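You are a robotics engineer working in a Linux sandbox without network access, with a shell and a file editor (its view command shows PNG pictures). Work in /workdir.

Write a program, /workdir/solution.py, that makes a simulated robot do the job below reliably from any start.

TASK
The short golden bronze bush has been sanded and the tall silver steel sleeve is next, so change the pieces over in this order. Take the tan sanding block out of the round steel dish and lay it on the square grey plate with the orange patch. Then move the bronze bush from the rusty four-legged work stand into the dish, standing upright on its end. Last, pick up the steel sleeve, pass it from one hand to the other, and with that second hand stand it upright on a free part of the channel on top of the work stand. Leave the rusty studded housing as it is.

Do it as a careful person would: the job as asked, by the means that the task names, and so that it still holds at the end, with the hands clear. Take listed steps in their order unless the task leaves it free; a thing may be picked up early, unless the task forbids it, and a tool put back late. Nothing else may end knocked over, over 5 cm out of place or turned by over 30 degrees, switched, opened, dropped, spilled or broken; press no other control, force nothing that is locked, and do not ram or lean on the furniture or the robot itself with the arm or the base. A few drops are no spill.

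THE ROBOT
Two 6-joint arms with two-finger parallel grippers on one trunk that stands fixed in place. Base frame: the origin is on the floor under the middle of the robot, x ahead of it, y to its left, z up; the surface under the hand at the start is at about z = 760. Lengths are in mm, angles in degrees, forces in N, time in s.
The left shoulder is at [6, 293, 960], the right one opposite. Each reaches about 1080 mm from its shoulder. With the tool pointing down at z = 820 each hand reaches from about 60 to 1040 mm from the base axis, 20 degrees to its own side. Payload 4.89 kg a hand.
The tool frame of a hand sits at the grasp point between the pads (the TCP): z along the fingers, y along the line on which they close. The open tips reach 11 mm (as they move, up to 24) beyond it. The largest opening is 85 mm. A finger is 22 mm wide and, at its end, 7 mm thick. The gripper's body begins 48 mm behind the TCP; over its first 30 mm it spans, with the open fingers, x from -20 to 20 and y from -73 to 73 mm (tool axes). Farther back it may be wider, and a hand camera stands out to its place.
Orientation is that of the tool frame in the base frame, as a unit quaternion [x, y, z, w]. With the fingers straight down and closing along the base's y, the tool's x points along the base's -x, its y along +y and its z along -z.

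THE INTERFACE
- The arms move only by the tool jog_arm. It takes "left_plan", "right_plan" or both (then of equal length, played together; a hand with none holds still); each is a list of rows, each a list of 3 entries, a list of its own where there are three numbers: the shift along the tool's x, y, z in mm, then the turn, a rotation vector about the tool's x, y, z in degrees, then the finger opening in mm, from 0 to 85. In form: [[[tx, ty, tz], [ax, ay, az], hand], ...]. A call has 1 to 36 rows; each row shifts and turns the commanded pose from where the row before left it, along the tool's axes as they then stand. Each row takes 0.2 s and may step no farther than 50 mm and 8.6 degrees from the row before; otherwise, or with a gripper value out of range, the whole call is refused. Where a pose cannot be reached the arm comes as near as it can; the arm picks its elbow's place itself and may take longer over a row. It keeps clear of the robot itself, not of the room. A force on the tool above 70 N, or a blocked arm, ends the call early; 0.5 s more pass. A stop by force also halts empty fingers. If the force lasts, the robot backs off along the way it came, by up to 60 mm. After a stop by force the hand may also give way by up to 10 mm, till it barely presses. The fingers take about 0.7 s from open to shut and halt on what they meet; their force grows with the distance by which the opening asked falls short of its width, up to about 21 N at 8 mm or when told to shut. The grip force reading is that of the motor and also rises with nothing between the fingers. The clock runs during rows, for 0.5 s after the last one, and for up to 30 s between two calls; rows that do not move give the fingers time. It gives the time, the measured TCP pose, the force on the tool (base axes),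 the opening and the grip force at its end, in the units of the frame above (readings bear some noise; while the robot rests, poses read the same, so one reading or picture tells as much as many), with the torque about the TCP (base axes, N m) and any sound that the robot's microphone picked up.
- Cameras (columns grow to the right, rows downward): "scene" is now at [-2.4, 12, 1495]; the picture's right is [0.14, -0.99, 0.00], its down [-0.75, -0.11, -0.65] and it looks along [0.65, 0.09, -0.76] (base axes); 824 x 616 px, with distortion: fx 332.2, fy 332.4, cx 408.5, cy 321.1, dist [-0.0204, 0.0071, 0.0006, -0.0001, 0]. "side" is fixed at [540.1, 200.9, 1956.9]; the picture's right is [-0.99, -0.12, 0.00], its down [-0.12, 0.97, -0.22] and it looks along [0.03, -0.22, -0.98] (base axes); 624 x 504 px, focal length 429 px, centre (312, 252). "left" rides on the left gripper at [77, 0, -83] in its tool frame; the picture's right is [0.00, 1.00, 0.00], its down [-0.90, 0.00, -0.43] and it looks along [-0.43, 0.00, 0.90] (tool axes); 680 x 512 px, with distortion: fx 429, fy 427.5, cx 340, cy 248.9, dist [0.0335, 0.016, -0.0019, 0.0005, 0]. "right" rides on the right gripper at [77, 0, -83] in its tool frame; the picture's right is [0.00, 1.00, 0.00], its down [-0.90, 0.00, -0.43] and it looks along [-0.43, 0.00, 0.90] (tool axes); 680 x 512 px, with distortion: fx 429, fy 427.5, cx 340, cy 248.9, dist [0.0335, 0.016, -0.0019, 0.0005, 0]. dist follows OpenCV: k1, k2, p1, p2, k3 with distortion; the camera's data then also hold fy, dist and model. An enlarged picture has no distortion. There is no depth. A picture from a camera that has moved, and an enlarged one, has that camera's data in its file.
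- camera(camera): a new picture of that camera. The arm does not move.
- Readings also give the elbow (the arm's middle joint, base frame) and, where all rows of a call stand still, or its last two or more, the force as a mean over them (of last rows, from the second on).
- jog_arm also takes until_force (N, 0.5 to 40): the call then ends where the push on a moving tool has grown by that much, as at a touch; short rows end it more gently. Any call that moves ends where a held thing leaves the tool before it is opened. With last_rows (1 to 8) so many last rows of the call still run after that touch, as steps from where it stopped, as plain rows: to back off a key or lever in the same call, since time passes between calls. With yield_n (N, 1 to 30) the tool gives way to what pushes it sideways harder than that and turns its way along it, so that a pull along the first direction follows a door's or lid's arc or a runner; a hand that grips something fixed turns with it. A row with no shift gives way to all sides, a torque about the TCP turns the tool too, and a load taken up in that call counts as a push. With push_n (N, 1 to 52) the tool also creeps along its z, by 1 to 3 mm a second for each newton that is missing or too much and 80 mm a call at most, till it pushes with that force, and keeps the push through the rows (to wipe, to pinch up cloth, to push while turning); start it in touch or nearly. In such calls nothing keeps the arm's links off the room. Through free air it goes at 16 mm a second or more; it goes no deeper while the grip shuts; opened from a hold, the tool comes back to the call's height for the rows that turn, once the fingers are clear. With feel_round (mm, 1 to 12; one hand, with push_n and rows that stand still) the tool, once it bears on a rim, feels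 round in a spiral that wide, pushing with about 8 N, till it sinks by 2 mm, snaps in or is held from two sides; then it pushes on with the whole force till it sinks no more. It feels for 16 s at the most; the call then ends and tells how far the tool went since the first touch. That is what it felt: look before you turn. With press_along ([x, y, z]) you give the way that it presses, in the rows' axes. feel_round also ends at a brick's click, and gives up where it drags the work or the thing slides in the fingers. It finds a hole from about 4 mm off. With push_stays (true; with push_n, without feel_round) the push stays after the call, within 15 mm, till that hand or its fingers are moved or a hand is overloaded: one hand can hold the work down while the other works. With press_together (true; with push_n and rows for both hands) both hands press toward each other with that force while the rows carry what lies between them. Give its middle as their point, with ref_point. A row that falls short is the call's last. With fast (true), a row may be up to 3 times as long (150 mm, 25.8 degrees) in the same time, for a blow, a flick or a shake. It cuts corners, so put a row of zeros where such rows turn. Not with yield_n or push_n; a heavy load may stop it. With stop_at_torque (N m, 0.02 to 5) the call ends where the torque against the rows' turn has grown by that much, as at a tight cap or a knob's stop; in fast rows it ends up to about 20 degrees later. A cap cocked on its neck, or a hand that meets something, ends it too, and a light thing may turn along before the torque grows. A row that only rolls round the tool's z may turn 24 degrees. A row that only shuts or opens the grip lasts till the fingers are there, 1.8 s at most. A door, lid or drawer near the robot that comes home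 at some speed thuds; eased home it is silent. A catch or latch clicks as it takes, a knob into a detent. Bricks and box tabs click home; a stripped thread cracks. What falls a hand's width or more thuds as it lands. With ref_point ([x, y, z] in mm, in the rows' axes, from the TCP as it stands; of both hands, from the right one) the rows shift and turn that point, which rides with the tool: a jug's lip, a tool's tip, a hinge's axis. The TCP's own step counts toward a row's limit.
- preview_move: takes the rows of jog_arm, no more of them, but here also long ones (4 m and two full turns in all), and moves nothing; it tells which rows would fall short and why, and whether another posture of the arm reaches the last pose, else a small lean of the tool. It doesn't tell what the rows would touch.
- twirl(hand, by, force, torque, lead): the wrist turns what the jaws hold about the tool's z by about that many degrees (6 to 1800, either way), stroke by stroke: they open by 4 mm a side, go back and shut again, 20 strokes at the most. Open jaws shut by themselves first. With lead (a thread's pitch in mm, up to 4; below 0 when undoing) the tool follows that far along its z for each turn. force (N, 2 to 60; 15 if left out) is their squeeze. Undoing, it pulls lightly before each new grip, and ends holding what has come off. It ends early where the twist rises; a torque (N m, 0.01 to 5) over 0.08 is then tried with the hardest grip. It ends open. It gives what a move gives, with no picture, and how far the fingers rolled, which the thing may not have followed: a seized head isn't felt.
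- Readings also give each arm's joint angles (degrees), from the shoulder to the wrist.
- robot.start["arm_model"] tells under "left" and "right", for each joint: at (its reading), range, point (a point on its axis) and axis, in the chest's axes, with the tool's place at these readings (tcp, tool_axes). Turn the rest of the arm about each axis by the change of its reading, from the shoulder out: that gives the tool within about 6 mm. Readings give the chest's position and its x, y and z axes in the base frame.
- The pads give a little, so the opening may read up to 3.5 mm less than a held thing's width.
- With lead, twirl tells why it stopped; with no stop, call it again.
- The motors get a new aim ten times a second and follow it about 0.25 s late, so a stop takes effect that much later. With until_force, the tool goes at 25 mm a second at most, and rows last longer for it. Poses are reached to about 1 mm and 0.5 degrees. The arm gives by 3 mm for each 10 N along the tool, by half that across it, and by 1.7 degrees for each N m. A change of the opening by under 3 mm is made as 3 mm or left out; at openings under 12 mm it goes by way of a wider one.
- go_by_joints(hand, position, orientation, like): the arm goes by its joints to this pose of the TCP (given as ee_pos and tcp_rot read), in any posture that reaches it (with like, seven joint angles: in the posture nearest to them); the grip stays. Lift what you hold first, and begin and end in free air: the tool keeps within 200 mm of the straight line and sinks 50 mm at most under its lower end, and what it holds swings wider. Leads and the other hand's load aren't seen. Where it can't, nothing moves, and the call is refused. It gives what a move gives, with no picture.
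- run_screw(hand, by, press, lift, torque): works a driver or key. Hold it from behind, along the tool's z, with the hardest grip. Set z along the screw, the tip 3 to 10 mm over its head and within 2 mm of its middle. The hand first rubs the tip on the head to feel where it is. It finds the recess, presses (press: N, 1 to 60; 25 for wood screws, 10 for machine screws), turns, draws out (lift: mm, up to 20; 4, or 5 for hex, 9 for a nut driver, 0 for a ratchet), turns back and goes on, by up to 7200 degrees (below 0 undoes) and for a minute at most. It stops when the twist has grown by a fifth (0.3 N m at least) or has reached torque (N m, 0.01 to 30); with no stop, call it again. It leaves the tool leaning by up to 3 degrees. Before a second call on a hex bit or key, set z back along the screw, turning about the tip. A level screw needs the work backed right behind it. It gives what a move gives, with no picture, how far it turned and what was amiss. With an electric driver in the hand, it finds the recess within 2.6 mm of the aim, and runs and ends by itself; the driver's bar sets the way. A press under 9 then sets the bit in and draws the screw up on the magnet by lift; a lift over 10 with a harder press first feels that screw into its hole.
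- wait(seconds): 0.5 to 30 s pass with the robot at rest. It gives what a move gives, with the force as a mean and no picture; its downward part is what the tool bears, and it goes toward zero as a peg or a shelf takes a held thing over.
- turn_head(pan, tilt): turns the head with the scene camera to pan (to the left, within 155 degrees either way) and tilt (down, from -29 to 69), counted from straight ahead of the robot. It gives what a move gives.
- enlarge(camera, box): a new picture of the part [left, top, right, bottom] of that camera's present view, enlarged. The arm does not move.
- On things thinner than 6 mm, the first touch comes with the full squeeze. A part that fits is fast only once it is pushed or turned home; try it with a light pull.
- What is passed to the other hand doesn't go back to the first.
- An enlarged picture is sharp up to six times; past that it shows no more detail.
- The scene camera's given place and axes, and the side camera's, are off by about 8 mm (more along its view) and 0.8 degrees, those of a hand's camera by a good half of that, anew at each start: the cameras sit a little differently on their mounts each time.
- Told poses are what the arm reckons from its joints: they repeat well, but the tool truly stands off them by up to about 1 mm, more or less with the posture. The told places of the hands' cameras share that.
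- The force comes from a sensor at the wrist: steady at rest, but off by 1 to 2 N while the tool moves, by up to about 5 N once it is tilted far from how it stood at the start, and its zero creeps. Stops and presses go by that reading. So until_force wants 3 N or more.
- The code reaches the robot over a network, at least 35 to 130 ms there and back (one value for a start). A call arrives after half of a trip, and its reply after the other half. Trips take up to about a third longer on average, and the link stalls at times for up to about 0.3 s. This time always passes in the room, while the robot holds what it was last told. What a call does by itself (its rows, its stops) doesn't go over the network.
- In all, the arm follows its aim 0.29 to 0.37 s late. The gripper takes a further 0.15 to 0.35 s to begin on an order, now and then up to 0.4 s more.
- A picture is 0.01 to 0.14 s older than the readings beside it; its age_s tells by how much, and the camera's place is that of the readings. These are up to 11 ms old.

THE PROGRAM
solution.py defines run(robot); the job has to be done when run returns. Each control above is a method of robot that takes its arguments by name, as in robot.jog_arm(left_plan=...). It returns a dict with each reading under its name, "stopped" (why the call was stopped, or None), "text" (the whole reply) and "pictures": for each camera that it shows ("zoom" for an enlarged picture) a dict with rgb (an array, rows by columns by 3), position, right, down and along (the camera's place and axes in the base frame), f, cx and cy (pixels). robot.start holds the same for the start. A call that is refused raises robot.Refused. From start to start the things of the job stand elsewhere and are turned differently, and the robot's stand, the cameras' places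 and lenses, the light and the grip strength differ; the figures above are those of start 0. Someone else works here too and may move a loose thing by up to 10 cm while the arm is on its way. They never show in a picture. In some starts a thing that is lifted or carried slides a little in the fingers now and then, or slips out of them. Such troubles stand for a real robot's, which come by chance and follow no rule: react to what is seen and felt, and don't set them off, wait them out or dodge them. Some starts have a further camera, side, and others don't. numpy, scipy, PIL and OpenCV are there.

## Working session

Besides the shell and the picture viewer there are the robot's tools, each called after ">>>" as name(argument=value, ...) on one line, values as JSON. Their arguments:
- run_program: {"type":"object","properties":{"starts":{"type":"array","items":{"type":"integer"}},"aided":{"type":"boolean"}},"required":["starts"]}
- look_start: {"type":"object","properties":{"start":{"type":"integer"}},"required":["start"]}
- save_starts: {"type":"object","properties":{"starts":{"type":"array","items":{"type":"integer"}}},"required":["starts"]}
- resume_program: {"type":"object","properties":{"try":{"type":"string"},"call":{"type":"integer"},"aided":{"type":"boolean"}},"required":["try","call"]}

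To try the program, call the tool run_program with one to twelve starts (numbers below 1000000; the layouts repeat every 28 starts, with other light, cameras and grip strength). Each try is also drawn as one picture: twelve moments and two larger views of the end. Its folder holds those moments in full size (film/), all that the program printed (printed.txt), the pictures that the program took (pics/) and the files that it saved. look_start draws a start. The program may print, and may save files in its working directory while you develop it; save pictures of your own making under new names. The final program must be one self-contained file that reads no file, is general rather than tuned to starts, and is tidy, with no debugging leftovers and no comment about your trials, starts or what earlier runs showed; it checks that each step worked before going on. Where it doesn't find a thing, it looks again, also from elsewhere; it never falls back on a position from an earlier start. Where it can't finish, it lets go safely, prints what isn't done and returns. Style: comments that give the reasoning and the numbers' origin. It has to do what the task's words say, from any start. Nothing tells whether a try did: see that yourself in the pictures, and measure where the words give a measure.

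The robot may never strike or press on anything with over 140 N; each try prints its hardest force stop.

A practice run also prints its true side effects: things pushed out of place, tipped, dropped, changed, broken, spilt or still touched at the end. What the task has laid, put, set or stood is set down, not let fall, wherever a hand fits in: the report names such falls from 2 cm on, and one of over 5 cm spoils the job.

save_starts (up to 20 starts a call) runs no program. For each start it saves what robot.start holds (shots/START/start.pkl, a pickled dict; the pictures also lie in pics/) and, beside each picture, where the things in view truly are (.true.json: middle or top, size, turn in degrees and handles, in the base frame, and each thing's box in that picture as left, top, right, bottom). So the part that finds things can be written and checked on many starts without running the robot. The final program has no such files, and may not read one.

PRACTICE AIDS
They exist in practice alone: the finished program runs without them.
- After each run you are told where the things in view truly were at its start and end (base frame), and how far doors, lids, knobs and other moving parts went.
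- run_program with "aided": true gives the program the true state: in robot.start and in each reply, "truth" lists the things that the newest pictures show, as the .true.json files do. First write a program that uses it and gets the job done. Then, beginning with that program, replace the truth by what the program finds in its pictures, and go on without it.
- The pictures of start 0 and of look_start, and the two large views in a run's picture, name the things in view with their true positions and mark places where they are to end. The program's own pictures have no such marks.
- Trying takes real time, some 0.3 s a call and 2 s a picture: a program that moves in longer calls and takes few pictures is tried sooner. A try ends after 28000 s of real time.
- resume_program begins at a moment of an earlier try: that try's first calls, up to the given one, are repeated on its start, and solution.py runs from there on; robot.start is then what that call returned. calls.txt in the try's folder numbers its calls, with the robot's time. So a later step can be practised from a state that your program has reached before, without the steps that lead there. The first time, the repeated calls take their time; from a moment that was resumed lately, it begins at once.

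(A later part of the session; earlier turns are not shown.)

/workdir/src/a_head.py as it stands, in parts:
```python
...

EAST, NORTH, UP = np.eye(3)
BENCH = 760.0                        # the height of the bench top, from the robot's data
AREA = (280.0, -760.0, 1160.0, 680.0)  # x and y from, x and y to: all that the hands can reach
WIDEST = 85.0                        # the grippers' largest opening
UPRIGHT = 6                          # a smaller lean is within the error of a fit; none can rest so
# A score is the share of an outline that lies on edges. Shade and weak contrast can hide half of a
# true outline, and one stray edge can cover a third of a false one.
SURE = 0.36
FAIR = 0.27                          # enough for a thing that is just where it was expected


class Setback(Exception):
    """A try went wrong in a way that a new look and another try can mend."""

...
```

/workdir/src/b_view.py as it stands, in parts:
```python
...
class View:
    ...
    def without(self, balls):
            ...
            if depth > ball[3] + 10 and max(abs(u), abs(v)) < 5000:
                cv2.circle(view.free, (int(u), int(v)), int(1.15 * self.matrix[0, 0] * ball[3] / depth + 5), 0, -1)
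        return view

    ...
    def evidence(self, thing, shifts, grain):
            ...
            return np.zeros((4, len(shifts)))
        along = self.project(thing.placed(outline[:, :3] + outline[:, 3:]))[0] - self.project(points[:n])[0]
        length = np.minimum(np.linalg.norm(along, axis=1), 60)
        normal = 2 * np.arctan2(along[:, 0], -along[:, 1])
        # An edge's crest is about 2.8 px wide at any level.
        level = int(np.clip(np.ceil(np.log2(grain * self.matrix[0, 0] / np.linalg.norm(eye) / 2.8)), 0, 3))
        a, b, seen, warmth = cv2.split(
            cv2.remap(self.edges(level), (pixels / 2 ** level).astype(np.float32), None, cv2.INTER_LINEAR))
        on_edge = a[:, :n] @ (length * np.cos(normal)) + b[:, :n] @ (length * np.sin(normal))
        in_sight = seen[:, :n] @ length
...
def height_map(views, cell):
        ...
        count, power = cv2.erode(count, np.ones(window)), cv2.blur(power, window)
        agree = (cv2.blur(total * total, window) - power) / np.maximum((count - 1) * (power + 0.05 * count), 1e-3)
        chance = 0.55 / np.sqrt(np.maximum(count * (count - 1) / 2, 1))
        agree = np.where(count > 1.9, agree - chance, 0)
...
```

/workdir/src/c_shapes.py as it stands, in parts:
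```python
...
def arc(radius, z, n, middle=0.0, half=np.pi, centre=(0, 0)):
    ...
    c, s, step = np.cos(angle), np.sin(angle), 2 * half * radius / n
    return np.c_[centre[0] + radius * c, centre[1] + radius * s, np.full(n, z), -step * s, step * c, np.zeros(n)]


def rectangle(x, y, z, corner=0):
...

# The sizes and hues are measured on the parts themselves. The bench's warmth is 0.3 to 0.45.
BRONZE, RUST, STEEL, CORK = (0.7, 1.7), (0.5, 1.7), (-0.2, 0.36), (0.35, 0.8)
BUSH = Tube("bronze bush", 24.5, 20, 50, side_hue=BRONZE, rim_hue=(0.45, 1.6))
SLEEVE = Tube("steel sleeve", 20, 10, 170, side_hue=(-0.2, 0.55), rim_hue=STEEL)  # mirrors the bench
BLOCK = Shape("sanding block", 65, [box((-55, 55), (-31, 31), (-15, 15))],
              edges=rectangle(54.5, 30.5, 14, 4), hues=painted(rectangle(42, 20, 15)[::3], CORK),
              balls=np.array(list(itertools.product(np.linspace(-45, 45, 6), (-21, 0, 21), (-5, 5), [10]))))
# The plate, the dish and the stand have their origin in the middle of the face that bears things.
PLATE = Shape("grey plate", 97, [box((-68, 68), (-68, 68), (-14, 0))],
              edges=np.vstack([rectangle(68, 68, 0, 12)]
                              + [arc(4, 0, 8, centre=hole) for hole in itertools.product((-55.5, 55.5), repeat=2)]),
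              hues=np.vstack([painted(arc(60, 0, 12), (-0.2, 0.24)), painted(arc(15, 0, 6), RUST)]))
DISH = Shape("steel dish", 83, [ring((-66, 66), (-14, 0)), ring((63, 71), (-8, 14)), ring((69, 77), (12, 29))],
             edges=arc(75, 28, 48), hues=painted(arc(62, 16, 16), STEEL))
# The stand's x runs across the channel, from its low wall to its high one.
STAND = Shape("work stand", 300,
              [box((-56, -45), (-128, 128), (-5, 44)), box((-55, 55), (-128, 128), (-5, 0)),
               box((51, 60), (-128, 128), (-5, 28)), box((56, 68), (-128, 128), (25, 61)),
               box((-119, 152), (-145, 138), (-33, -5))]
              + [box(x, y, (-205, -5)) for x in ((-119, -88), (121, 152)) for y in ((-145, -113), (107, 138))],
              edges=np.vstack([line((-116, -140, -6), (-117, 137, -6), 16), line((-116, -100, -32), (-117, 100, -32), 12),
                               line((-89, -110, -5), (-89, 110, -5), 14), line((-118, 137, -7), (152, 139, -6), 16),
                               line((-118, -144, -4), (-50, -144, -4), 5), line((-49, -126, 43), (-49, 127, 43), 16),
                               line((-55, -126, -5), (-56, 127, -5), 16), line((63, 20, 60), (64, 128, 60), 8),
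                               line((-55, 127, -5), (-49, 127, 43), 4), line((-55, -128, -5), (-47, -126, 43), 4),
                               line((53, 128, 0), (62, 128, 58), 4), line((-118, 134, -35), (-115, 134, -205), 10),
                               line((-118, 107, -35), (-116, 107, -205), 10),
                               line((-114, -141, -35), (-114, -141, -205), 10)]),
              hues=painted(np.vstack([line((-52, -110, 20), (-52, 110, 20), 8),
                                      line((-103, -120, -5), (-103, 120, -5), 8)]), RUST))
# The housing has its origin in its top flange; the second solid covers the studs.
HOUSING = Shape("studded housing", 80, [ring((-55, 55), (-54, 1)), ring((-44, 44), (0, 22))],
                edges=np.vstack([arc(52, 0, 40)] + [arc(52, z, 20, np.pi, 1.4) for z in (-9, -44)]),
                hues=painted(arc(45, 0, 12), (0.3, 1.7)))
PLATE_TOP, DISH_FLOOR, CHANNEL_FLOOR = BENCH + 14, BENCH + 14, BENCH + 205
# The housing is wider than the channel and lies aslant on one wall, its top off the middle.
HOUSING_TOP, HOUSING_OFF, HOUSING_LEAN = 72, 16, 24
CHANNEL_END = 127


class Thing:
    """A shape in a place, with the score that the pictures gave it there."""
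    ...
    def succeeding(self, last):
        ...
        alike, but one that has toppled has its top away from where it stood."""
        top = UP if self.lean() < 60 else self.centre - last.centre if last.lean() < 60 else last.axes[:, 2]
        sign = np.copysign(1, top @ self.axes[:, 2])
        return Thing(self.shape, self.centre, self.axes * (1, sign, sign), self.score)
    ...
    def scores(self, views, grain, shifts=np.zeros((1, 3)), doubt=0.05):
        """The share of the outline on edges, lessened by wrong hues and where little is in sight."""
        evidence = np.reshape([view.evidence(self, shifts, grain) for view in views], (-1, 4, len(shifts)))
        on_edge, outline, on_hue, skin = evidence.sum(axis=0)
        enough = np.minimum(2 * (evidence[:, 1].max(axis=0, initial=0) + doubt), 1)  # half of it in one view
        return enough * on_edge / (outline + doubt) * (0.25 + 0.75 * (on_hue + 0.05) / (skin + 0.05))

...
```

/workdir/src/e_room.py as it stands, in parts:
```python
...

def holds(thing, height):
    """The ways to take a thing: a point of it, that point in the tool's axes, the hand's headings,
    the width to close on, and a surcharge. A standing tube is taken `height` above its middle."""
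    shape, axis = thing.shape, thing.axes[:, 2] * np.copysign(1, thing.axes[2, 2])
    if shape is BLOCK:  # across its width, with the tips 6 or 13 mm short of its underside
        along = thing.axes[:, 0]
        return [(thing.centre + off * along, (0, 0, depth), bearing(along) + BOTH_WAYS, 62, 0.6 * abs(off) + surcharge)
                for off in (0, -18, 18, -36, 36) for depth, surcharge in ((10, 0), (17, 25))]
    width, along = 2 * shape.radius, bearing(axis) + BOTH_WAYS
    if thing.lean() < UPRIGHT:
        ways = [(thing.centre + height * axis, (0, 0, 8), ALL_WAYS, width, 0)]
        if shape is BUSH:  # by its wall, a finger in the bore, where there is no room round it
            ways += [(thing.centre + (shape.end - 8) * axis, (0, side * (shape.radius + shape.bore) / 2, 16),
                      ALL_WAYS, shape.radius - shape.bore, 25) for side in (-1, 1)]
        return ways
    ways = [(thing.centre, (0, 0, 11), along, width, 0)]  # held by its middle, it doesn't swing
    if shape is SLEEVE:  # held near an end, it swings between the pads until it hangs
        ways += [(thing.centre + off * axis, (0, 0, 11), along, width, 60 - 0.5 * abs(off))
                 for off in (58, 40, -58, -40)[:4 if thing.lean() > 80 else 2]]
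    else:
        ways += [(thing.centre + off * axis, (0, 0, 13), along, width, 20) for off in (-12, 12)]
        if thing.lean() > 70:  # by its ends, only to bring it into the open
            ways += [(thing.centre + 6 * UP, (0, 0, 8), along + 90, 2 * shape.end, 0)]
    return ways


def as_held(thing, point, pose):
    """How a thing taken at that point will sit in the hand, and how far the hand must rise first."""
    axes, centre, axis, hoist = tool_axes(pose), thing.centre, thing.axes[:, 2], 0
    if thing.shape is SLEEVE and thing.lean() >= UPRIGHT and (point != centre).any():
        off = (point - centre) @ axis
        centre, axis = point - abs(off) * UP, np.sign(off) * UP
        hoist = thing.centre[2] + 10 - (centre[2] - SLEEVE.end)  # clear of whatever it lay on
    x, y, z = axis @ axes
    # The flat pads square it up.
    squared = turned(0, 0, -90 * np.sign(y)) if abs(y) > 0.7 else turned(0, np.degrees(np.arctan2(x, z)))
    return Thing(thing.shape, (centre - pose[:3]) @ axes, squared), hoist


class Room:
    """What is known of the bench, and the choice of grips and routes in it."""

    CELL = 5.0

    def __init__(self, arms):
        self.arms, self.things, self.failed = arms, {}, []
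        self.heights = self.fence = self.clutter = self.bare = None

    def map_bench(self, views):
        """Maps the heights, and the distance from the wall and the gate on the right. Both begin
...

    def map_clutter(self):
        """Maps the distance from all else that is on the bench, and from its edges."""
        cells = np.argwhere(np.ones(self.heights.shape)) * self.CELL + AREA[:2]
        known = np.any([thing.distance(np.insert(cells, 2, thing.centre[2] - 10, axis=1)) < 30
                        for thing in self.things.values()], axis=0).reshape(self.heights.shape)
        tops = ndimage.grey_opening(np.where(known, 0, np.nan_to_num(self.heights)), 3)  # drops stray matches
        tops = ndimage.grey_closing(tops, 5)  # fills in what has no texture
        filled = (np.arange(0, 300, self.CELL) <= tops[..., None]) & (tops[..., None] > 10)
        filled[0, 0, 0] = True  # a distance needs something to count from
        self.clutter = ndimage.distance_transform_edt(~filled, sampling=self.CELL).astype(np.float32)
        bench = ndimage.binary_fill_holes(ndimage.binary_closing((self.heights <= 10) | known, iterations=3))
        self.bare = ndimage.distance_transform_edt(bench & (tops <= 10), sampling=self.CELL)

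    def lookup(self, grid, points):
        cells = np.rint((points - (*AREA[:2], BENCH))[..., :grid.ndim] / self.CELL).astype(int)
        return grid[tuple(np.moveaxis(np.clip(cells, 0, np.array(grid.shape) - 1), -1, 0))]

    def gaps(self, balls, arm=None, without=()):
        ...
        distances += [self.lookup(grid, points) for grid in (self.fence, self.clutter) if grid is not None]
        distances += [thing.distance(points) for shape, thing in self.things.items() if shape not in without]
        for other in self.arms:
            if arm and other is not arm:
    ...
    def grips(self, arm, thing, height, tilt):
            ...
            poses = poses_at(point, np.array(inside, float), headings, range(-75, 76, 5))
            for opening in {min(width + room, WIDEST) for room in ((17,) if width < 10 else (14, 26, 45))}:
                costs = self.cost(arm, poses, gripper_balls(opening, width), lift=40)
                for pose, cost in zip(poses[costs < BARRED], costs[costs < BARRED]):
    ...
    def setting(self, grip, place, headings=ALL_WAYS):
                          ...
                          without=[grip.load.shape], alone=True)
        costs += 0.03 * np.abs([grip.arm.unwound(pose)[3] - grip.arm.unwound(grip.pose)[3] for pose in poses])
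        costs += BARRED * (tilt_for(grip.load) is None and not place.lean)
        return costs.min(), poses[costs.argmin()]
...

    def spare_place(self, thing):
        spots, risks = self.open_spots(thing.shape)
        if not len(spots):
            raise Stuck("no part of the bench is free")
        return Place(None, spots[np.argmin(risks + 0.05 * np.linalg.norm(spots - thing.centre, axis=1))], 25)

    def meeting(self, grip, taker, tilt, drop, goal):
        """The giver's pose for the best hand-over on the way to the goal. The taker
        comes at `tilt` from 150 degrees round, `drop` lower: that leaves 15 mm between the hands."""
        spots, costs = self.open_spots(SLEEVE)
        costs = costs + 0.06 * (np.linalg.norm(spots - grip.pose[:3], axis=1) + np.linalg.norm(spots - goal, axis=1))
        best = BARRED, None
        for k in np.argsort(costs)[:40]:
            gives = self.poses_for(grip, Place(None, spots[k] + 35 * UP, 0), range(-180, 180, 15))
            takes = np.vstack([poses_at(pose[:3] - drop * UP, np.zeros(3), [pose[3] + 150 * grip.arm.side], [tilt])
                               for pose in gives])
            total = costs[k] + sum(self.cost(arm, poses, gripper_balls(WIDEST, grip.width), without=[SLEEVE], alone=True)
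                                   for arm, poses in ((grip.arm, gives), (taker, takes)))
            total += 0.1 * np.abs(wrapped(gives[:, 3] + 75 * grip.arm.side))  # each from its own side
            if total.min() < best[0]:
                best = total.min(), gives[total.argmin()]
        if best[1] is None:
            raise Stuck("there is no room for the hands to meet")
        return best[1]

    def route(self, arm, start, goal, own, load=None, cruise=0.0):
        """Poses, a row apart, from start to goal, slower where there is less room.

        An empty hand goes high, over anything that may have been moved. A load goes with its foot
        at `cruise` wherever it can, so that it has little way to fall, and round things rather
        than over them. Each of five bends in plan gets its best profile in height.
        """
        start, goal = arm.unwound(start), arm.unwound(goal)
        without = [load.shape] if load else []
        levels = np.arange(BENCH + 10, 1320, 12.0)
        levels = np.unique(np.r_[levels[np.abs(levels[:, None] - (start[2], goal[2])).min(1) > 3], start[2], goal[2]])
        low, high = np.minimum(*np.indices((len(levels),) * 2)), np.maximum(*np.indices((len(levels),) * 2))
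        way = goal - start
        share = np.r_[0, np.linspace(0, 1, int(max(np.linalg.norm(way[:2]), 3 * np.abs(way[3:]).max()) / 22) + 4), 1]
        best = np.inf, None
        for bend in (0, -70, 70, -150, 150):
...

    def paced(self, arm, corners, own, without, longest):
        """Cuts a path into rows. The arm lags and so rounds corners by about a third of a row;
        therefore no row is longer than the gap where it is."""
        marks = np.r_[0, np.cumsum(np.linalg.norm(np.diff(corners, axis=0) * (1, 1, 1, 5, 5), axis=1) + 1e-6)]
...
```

```bash
cd /workdir && rm -rf src_v4 && cp -r src src_v4 && python - <<'E'
from ed import *
# ---- head
between(A,'EAST, NORTH, UP = np.eye(3)','class Setback','''EAST, NORTH, UP = np.eye(3)
BENCH = 760.0                          # the height of the bench top, from the robot's data
AREA = (280.0, -760.0, 1160.0, 680.0)  # x and y from, x and y to: all that the hands can reach
WIDEST = 85.0                          # the grippers' largest opening
UPRIGHT = 6                            # a smaller lean is the error of a fit: no tube can rest so

# A score is the share of an outline that lies on edges. Shade and weak contrast can hide half of a
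# true outline, and a stray edge can cover a third of a false one. SURE lies between the two; FAIR
# is enough for a thing that is just where it was expected.
SURE, FAIR = 0.36, 0.27


''')
# ---- views
sub(B,'''                cv2.circle(view.free, (int(u), int(v)), int(1.15 * self.matrix[0, 0] * ball[3] / depth + 5), 0, -1)
''','''                radius = 1.15 * self.matrix[0, 0] * ball[3] / depth + 5  # with room for the model's error
                cv2.circle(view.free, (int(u), int(v)), int(radius), 0, -1)
''')
sub(B,'''        along = self.project(thing.placed(outline[:, :3] + outline[:, 3:]))[0] - self.project(points[:n])[0]
''','''        onward = thing.placed(outline[:, :3] + outline[:, 3:])
        along = self.project(onward)[0] - self.project(points[:n])[0]
''')
sub(B,'''        # An edge's crest is about 2.8 px wide at any level.
        level = int(np.clip(np.ceil(np.log2(grain * self.matrix[0, 0] / np.linalg.norm(eye) / 2.8)), 0, 3))
        a, b, seen, warmth = cv2.split(
            cv2.remap(self.edges(level), (pixels / 2 ** level).astype(np.float32), None, cv2.INTER_LINEAR))
''','''        crests = grain * self.matrix[0, 0] / np.linalg.norm(eye) / 2.8  # each is 2.8 px wide at any level
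        level = int(np.clip(np.ceil(np.log2(crests)), 0, 3))
        spots = (pixels / 2 ** level).astype(np.float32)
        a, b, seen, warmth = cv2.split(cv2.remap(self.edges(level), spots, None, cv2.INTER_LINEAR))
''')
sub(B,'''        agree = (cv2.blur(total * total, window) - power) / np.maximum((count - 1) * (power + 0.05 * count), 1e-3)
''','''        products = cv2.blur(total * total, window) - power  # summed over all pairs of views
        agree = products / np.maximum((count - 1) * (power + 0.05 * count), 1e-3)
''')
# ---- shapes
sub(C,'''    return np.c_[centre[0] + radius * c, centre[1] + radius * s, np.full(n, z), -step * s, step * c, np.zeros(n)]
''','''    return np.c_[centre[0] + radius * c, centre[1] + radius * s, np.full(n, z),
                 -step * s, step * c, np.zeros(n)]
''')
between(C,"# The sizes and hues are measured on the parts themselves.","class Thing:",'''# The sizes and hues are measured on the parts themselves. The bench's warmth is 0.3 to 0.45.
BRONZE, RUST, STEEL, CORK = (0.7, 1.7), (0.5, 1.7), (-0.2, 0.36), (0.35, 0.8)
BUSH = Tube("bronze bush", 24.5, 20, 50, side_hue=BRONZE, rim_hue=(0.45, 1.6))
SLEEVE = Tube("steel sleeve", 20, 10, 170, side_hue=(-0.2, 0.55), rim_hue=STEEL)  # mirrors the bench
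BLOCK = Shape(
    "sanding block", 65, [box((-55, 55), (-31, 31), (-15, 15))],
    edges=rectangle(54.5, 30.5, 14, 4), hues=painted(rectangle(42, 20, 15)[::3], CORK),
    balls=np.array(list(itertools.product(np.linspace(-45, 45, 6), (-21, 0, 21), (-5, 5), [10]))))

# The plate, the dish and the stand have their origin in the middle of the face that bears things.
PLATE_TOP, DISH_FLOOR, CHANNEL_FLOOR = BENCH + 14, BENCH + 14, BENCH + 205
PLATE = Shape(
    "grey plate", 97, [box((-68, 68), (-68, 68), (-14, 0))],
    edges=np.vstack([rectangle(68, 68, 0, 12)]
                    + [arc(4, 0, 8, centre=hole) for hole in itertools.product((-55.5, 55.5), repeat=2)]),
    hues=np.vstack([painted(arc(60, 0, 12), (-0.2, 0.24)), painted(arc(15, 0, 6), RUST)]))
DISH = Shape(
    "steel dish", 83, [ring((-66, 66), (-14, 0)), ring((63, 71), (-8, 14)), ring((69, 77), (12, 29))],
    edges=arc(75, 28, 48), hues=painted(arc(62, 16, 16), STEEL))

# The stand's x runs across the channel, from its low wall to its high one.
CHANNEL_END = 127
STAND = Shape(
    "work stand", 300,
    [box((-56, -45), (-128, 128), (-5, 44)), box((-55, 55), (-128, 128), (-5, 0)),  # low wall, floor
     box((51, 60), (-128, 128), (-5, 28)), box((56, 68), (-128, 128), (25, 61)),    # high wall
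     box((-119, 152), (-145, 138), (-33, -5))]                                      # frame, then legs
    + [box(x, y, (-205, -5)) for x in ((-119, -88), (121, 152)) for y in ((-145, -113), (107, 138))],
    edges=np.vstack([
        line((-116, -140, -6), (-117, 137, -6), 16), line((-116, -100, -32), (-117, 100, -32), 12),  # frame
        line((-89, -110, -5), (-89, 110, -5), 14), line((-118, 137, -7), (152, 139, -6), 16),
        line((-118, -144, -4), (-50, -144, -4), 5),
        line((-49, -126, 43), (-49, 127, 43), 16), line((-55, -126, -5), (-56, 127, -5), 16),  # low wall
        line((-55, 127, -5), (-49, 127, 43), 4), line((-55, -128, -5), (-47, -126, 43), 4),
        line((63, 20, 60), (64, 128, 60), 8), line((53, 128, 0), (62, 128, 58), 4),  # high wall
        line((-118, 134, -35), (-115, 134, -205), 10), line((-118, 107, -35), (-116, 107, -205), 10),  # legs
        line((-114, -141, -35), (-114, -141, -205), 10)]),
    hues=painted(np.vstack([line((-52, -110, 20), (-52, 110, 20), 8),
                            line((-103, -120, -5), (-103, 120, -5), 8)]), RUST))

# The housing has its origin in its top flange; the second solid covers the studs. It is wider than
# the channel and lies aslant on one wall, with its top off the middle.
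HOUSING_TOP, HOUSING_OFF, HOUSING_LEAN = 72, 16, 24
HOUSING = Shape(
    "studded housing", 80, [ring((-55, 55), (-54, 1)), ring((-44, 44), (0, 22))],
    edges=np.vstack([arc(52, 0, 40)] + [arc(52, z, 20, np.pi, 1.4) for z in (-9, -44)]),
    hues=painted(arc(45, 0, 12), (0.3, 1.7)))


''')
sub(C,'''        top = UP if self.lean() < 60 else self.centre - last.centre if last.lean() < 60 else last.axes[:, 2]
''','''        if self.lean() < 60:
            top = UP
        else:
            top = self.centre - last.centre if last.lean() < 60 else last.axes[:, 2]
''')
sub(C,'''        """The share of the outline on edges, lessened by wrong hues and where little is in sight."""
''','''        """For each shift, the share of the outline on edges. It is lessened by wrong hues, by
        `doubt` where few views show the thing, and where no view shows half of it."""
''')
sub(C,'''        enough = np.minimum(2 * (evidence[:, 1].max(axis=0, initial=0) + doubt), 1)  # half of it in one view
''','''        enough = np.minimum(2 * (evidence[:, 1].max(axis=0, initial=0) + doubt), 1)
''')
# ---- arm
sub(D,'''    return np.r_[position, heading, np.degrees(np.arctan2(axes[:, 2] @ turned(heading)[:, 0], -axes[2, 2]))]
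''','''    tilt = np.degrees(np.arctan2(axes[:, 2] @ turned(heading)[:, 0], -axes[2, 2]))
    return np.r_[position, heading, tilt]
''')
sub(D,'''        balls += [(x, side * y, z, 10) for x in (-10, 10) for y, z in ((h / 2 + 12, -58), (12, -60), (35, -80))]
''','''        balls += [(x, side * y, z, 10) for x in (-10, 10)
                  for y, z in ((h / 2 + 12, -58), (12, -60), (35, -80))]
''')
sub(D,'''        links = [(0, 2, 50), (1, 3, 50), (2, 8 if whole else 4, 45)] + [(3, 3, 62), (4, 8, 58)] * whole
        limb = [(joints[k] + (joints[k + 1] - joints[k]) * i / n, r) for k, n, r in links for i in range(n)]
        centres = np.concatenate([poses[..., None, :3] + own[:, :3] @ np.swapaxes(tool_axes(poses), -1, -2),
                                  np.stack([centre for centre, _ in limb], -2)], -2)
''','''        links = [(2, 50), (3, 50), (8 if whole else 4, 45)] + [(3, 62), (8, 58)] * whole  # balls, radius
        limb = [(joints[k] + (joints[k + 1] - joints[k]) * i / n, r)
                for k, (n, r) in enumerate(links) for i in range(n)]
        hand = poses[..., None, :3] + own[:, :3] @ np.swapaxes(tool_axes(poses), -1, -2)
        centres = np.concatenate([hand, np.stack([centre for centre, _ in limb], -2)], -2)
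''')
sub(D,'''        """The balls `own` (in the tool's axes) and those of the wrist and forearm, at each pose."""
''','''        """At each pose, the balls `own` (in the tool's axes) and those of the wrist and forearm,
        or of the whole arm."""
''')
sub(D,'''            parts = int(max(np.linalg.norm(shift) / 48, np.degrees(turn.magnitude()) / 8.3)) + 1
''','''            # A row may step by 50 mm and 8.6 degrees at most.
            parts = int(max(np.linalg.norm(shift) / 48, np.degrees(turn.magnitude()) / 8.3)) + 1
''')
sub(D,'''                rows.append([(shift / parts @ axes).tolist(), part.as_rotvec(degrees=True).tolist(), self.opening])
''','''                rows.append([(shift / parts @ axes).tolist(), part.as_rotvec(degrees=True).tolist(),
                             self.opening])
''')
sub(D,'''        """Plays rows. Returns whether a touch ended them; a lost load is a Setback."""''',
      '''        """Plays rows, 36 to a call. Returns whether a touch ended them; a lost load is a Setback."""''')
# ---- planning
between(E_,'def holds(thing, height):','class Room:','''def holds(thing, height):
    """The ways to take a thing: a point of it, that point in the tool's axes, the hand's headings,
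    the width to close on, and a surcharge. A standing tube is taken `height` above its middle."""
    shape, centre = thing.shape, thing.centre
    if shape is BLOCK:  # across its width, with the tips 6 or 13 mm short of its underside
        axis = thing.axes[:, 0]
        return [(centre + off * axis, (0, 0, depth), bearing(axis) + BOTH_WAYS, 62, 0.6 * abs(off) + shallow)
                for off in (0, -18, 18, -36, 36) for depth, shallow in ((10, 0), (17, 25))]
    axis = thing.axes[:, 2] * np.copysign(1, thing.axes[2, 2])
    width, along = 2 * shape.radius, bearing(axis) + BOTH_WAYS
    if thing.lean() < UPRIGHT:
        ways = [(centre + height * axis, (0, 0, 8), ALL_WAYS, width, 0)]
        if shape is BUSH:  # by its wall, a finger in the bore, where there is no room round it
            ways += [(centre + (shape.end - 8) * axis, (0, side * (shape.radius + shape.bore) / 2, 16),
                      ALL_WAYS, shape.radius - shape.bore, 25) for side in (-1, 1)]
        return ways
    ways = [(centre, (0, 0, 11), along, width, 0)]  # held by its middle, it doesn't swing
    if shape is SLEEVE:  # held near an end, it swings between the pads until it hangs
        ways += [(centre + off * axis, (0, 0, 11), along, width, 60 - 0.5 * abs(off))
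                 for off in (58, 40, -58, -40)[:4 if thing.lean() > 80 else 2]]
    else:
        ways += [(centre + off * axis, (0, 0, 13), along, width, 20) for off in (-12, 12)]
        if thing.lean() > 70:  # by its ends, only to bring it into the open
            ways += [(centre + 6 * UP, (0, 0, 8), along + 90, 2 * shape.end, 0)]
    return ways


def as_held(thing, point, pose):
    """How a thing taken at that point will sit in the hand, and how far the hand must rise first."""
    axes, centre, axis, hoist = tool_axes(pose), thing.centre, thing.axes[:, 2], 0
    if thing.shape is SLEEVE and thing.lean() >= UPRIGHT and (point != centre).any():
        off = (point - centre) @ axis
        centre, axis = point - abs(off) * UP, np.sign(off) * UP
        hoist = thing.centre[2] + 10 - (centre[2] - SLEEVE.end)  # clear of whatever it lay on
    x, y, z = axis @ axes
    # The flat pads square it up.
    squared = turned(0, 0, -90 * np.sign(y)) if abs(y) > 0.7 else turned(0, np.degrees(np.arctan2(x, z)))
    return Thing(thing.shape, (centre - pose[:3]) @ axes, squared), hoist


def cheapest_profile(track, levels, prices):
    """The level for each pose of a track, from the first pose's height to the last one's, and the
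    total of the prices (by pose and level, for each mm) along the way."""
    low, high = np.sort(np.indices((len(levels),) * 2), axis=0)
    total, origins = np.where(levels == track[0, 2], 0, np.inf), []
    for k in range(1, len(track)):
        summed = np.r_[0, np.cumsum(prices[k - 1] + prices[k]) / 2]
        onward = np.linalg.norm((track[k] - track[k - 1]) * (1, 1, 0, 2, 2))
        stride = np.hypot(onward, levels[high] - levels[low])
        through = total[:, None] + stride * (summed[high + 1] - summed[low]) / (high + 1 - low)
        origins.append(through.argmin(0))
        total = through.min(0)
    chosen = [int(np.argmax(levels == track[-1, 2]))]
    for origin in origins[::-1]:
        chosen.insert(0, origin[chosen[0]])
    return chosen, total[chosen[-1]]


''')
between(E_,'    def map_clutter(self):','    def lookup(','''    def map_clutter(self):
        """Maps the distance from all else that is on the bench, and from its edges."""
        cells = np.argwhere(np.ones(self.heights.shape)) * self.CELL + AREA[:2]
        known = np.any([thing.distance(np.insert(cells, 2, thing.centre[2] - 10, axis=1)) < 30
                        for thing in self.things.values()], axis=0).reshape(self.heights.shape)
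        # The opening drops stray matches, and the closing fills in what has no texture.
        tops = ndimage.grey_opening(np.where(known, 0, np.nan_to_num(self.heights)), 3)
        tops = ndimage.grey_closing(tops, 5)
        filled = (np.arange(0, 300, self.CELL) <= tops[..., None]) & (tops[..., None] > 10)
        filled[0, 0, 0] = True  # a distance needs something to count from
        self.clutter = ndimage.distance_transform_edt(~filled, sampling=self.CELL).astype(np.float32)
        bench = ndimage.binary_closing((self.heights <= 10) | known, iterations=3)
        bare = ndimage.binary_fill_holes(bench) & (tops <= 10)
        self.bare = ndimage.distance_transform_edt(bare, sampling=self.CELL)

''')
sub(E_,'''        distances += [thing.distance(points) for shape, thing in self.things.items() if shape not in without]
''','''        distances += [thing.distance(points) for thing in self.things.values() if thing.shape not in without]
''')
sub(E_,'''            for opening in {min(width + room, WIDEST) for room in ((17,) if width < 10 else (14, 26, 45))}:
''','''            rooms = (17,) if width < 10 else (14, 26, 45)  # a wall leaves only its bore for a finger
            for opening in {min(width + room, WIDEST) for room in rooms}:
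''')
sub(E_,'''        costs += 0.03 * np.abs([grip.arm.unwound(pose)[3] - grip.arm.unwound(grip.pose)[3] for pose in poses])
''','''        taken_at = grip.arm.unwound(grip.pose)[3]
        costs += 0.03 * np.abs([grip.arm.unwound(pose)[3] - taken_at for pose in poses])
''')
between(E_,'    def spare_place(self, thing):','    def paced(','''    def spare_place(self, thing):
        spots, risks = self.open_spots(thing.shape)
        if not len(spots):
            raise Stuck("no part of the bench is free")
        costs = risks + 0.05 * np.linalg.norm(spots - thing.centre, axis=1)
        return Place(None, spots[costs.argmin()], 25)

    def meeting(self, grip, taker, tilt, drop, goal):
        """The giver's pose for the best hand-over on the way to the goal. The taker comes at `tilt`
        from 150 degrees round, `drop` lower: that leaves 15 mm between the hands."""
        giver, own = grip.arm, gripper_balls(WIDEST, grip.width)
        spots, risks = self.open_spots(SLEEVE)
        costs = risks + 0.06 * cdist(spots, [grip.pose[:3], goal]).sum(1)
        best = BARRED, None
        for k in np.argsort(costs)[:40]:
            gives = self.poses_for(grip, Place(None, spots[k] + 35 * UP, 0), range(-180, 180, 15))
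            takes = raised(gives, -drop) + (0, 0, 0, 150 * giver.side, 0)
            takes[:, 4] = tilt
            total = costs[k] + sum(self.cost(arm, poses, own, without=[SLEEVE], alone=True)
                                   for arm, poses in ((giver, gives), (taker, takes)))
            total += 0.1 * np.abs(wrapped(gives[:, 3] + 75 * giver.side))  # each from its own side
            if total.min() < best[0]:
                best = total.min(), gives[total.argmin()]
        if best[1] is None:
            raise Stuck("there is no room for the hands to meet")
        return best[1]

    def prices(self, arm, grid, gap, load, cruise):
        """What each mm of a route costs at these poses.

        An empty hand goes high, over anything that may have been moved. A load goes with its foot
        at `cruise` wherever it can, so that it has little way to fall, and round things rather
        than over them.
        """
        prices = 1.0 + 300 * (gap < -4) + 300 * (arm.joints(grid)[2] < -6)
        if not load:
            return prices + (np.maximum(60 - gap, 0) / 12) ** 2 + np.maximum(1020 - grid[..., 2], 0) / 50
        balls = load.balls()
        foot = grid[..., 2] + (tool_axes(grid[:, :1])[..., 2, :] @ balls[:, :3].T - balls[:, 3]).min(-1)
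        wanted = 30 if load.shape is SLEEVE else 18  # the sleeve's foot swings with any tilt
        return (prices + (np.maximum(wanted - gap, 0) * 6 / wanted) ** 2
                + np.maximum((foot - cruise) / 40, (cruise - foot) / 4)
                + np.maximum(80 - self.lookup(self.bare, grid[..., :3]), 0) / 25)

    def route(self, arm, start, goal, own, load=None, cruise=0.0):
        """Poses, a row apart, from start to goal: the cheapest of five bends in plan, each with
        its best profile in height."""
        start, goal = arm.unwound(start), arm.unwound(goal)
        way, ends, without = goal - start, (start[2], goal[2]), [load.shape] if load else []
        levels = np.arange(BENCH + 10, 1320, 12.0)
        levels = np.unique(np.r_[levels[np.abs(levels[:, None] - ends).min(1) > 3], ends])
        count = int(max(np.linalg.norm(way[:2]), 3 * np.abs(way[3:]).max()) / 22) + 4
        share = np.r_[0, np.linspace(0, 1, count), 1]  # the ends twice, to rise and sink on the spot
        best = np.inf, None
        for bend in (0, -70, 70, -150, 150):
            track = start + np.outer(share, way)
            track[:, :3] += np.outer(bend * np.sin(np.pi * share), turned(bearing(way))[:, 1])
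            track[[0, -1], 2] = ends
            grid = np.repeat(track[:, None], len(levels), axis=1)
            grid[..., 2] = levels
            gap = self.gaps(arm.balls(grid, own), arm, without).min(-1)
            chosen, total = cheapest_profile(track, levels, self.prices(arm, grid, gap, load, cruise))
            path = np.arange(len(track)), chosen
            if total < best[0]:
                best = total, grid[path]
            if bend == 0 and not load and (gap[path] > 40).all():
                break  # nothing is in the way
        return self.paced(arm, best[1], own, without, 28 if load else 45)

''')
sub(E_,'''        marks = np.r_[0, np.cumsum(np.linalg.norm(np.diff(corners, axis=0) * (1, 1, 1, 5, 5), axis=1) + 1e-6)]
''','''        strides = np.linalg.norm(np.diff(corners, axis=0) * (1, 1, 1, 5, 5), axis=1)
        marks = np.r_[0, np.cumsum(strides + 1e-6)]
''')
sub(E_,'''    def __init__(self, arms):
        self.arms, self.things, self.failed = arms, {}, []
''','''    def __init__(self, arms):
        self.arms = arms
        self.things = {}  # by shape, all but what a hand holds
        self.failed = []  # the poses at which a try has gone wrong
''')
sub(E_,"    CELL = 5.0\n","    CELL = 5.0  # the grid of the maps\n")
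E
sed -i 's/\r//' src/*.py; cat src/f_job.py | sed -n 1,60p >/dev/null; awk 'length>110 {print FILENAME": "FNR": "$0}' src/*.py
```

```text
src/f_job.py: 9: SURVEY = [(540, 340, 1200, 40, -20), (710, 330, 1190, 0, -5), (670, 130, 1190, -45, -15), (520, 140, 1200, -90, -25)]
src/f_job.py: 33:                 [turned(yaw, *lean) for yaw in range(0, 360, 9) for lean in ((12, 0), (24, 0), (0, 15), (0, 30))]][tier]
src/f_job.py: 56:         return View(reply["pictures"][key], self.mounts[camera]).without(np.vstack([arm.body() for arm in self.arms]))
src/f_job.py: 122:             seeds = [Thing(shape, spot, axes) for axes in attitudes(shape, tier) for spot in self.footings(shape, around)]
src/f_job.py: 127:                 hit.score -= 0.1 * sum(np.linalg.norm(hit.centre - spot) < 25 for spot in self.missed.get(shape, ()))
src/f_job.py: 130:                 found = [hit for hit in found if self.room.gaps(np.r_[hit.centre, 0][None], without=[shape]).min() > 4]
src/f_job.py: 141:         if thing.shape not in STEPS or plain.score < 0.2 or not any(a @ b < 0.92 for a in sides for b in sides):
src/f_job.py: 147:         return plain if slight and level or free.score < plain.score + 0.02 or free.foot() < BENCH - 4 else free
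src/f_job.py: 182:                 guesses.sort(key=lambda guess: np.linalg.norm(guess.centre - last.centre) / 3000 - guess.score)
src/f_job.py: 237:             views = self.close_views(stand.placed(np.array([0, 20, 40.0])), count) + [self.head_view(stand.centre, 200)]
src/f_job.py: 242:             housing = fit(views, search(views, seeds, np.outer(range(-CHANNEL_END, CHANNEL_END, 3), along), 3)[0], [along])
src/f_job.py: 253:             seen = self.tracked(views, thing) or self.tracked([self.head_view(thing.centre, shape.bound + 70)], thing)
src/f_job.py: 310:                 if not seen or stage < 50 and abs((seen.centre - thing.centre) @ tool_axes(pose)[:, 1]) > play:
src/f_job.py: 344:         swings = [Rotation.from_rotvec(angle * axes[:, 1], degrees=True).as_matrix() for angle in range(-32, 33, 4)]
src/f_job.py: 345:         seeds = [Thing(held.shape, position + swing @ (held.centre - position), swing @ held.axes) for swing in swings]
src/f_job.py: 417:         self.things[thing.shape] = Thing(thing.shape, thing.centre, flat).resting(np.r_[thing.centre[:2], place.spot[2]])
src/f_job.py: 449:             grips = self.room.grips(giver, sleeve, GIVER_HEIGHT, GIVER_TILT) if sleeve.lean() < UPRIGHT else []
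```

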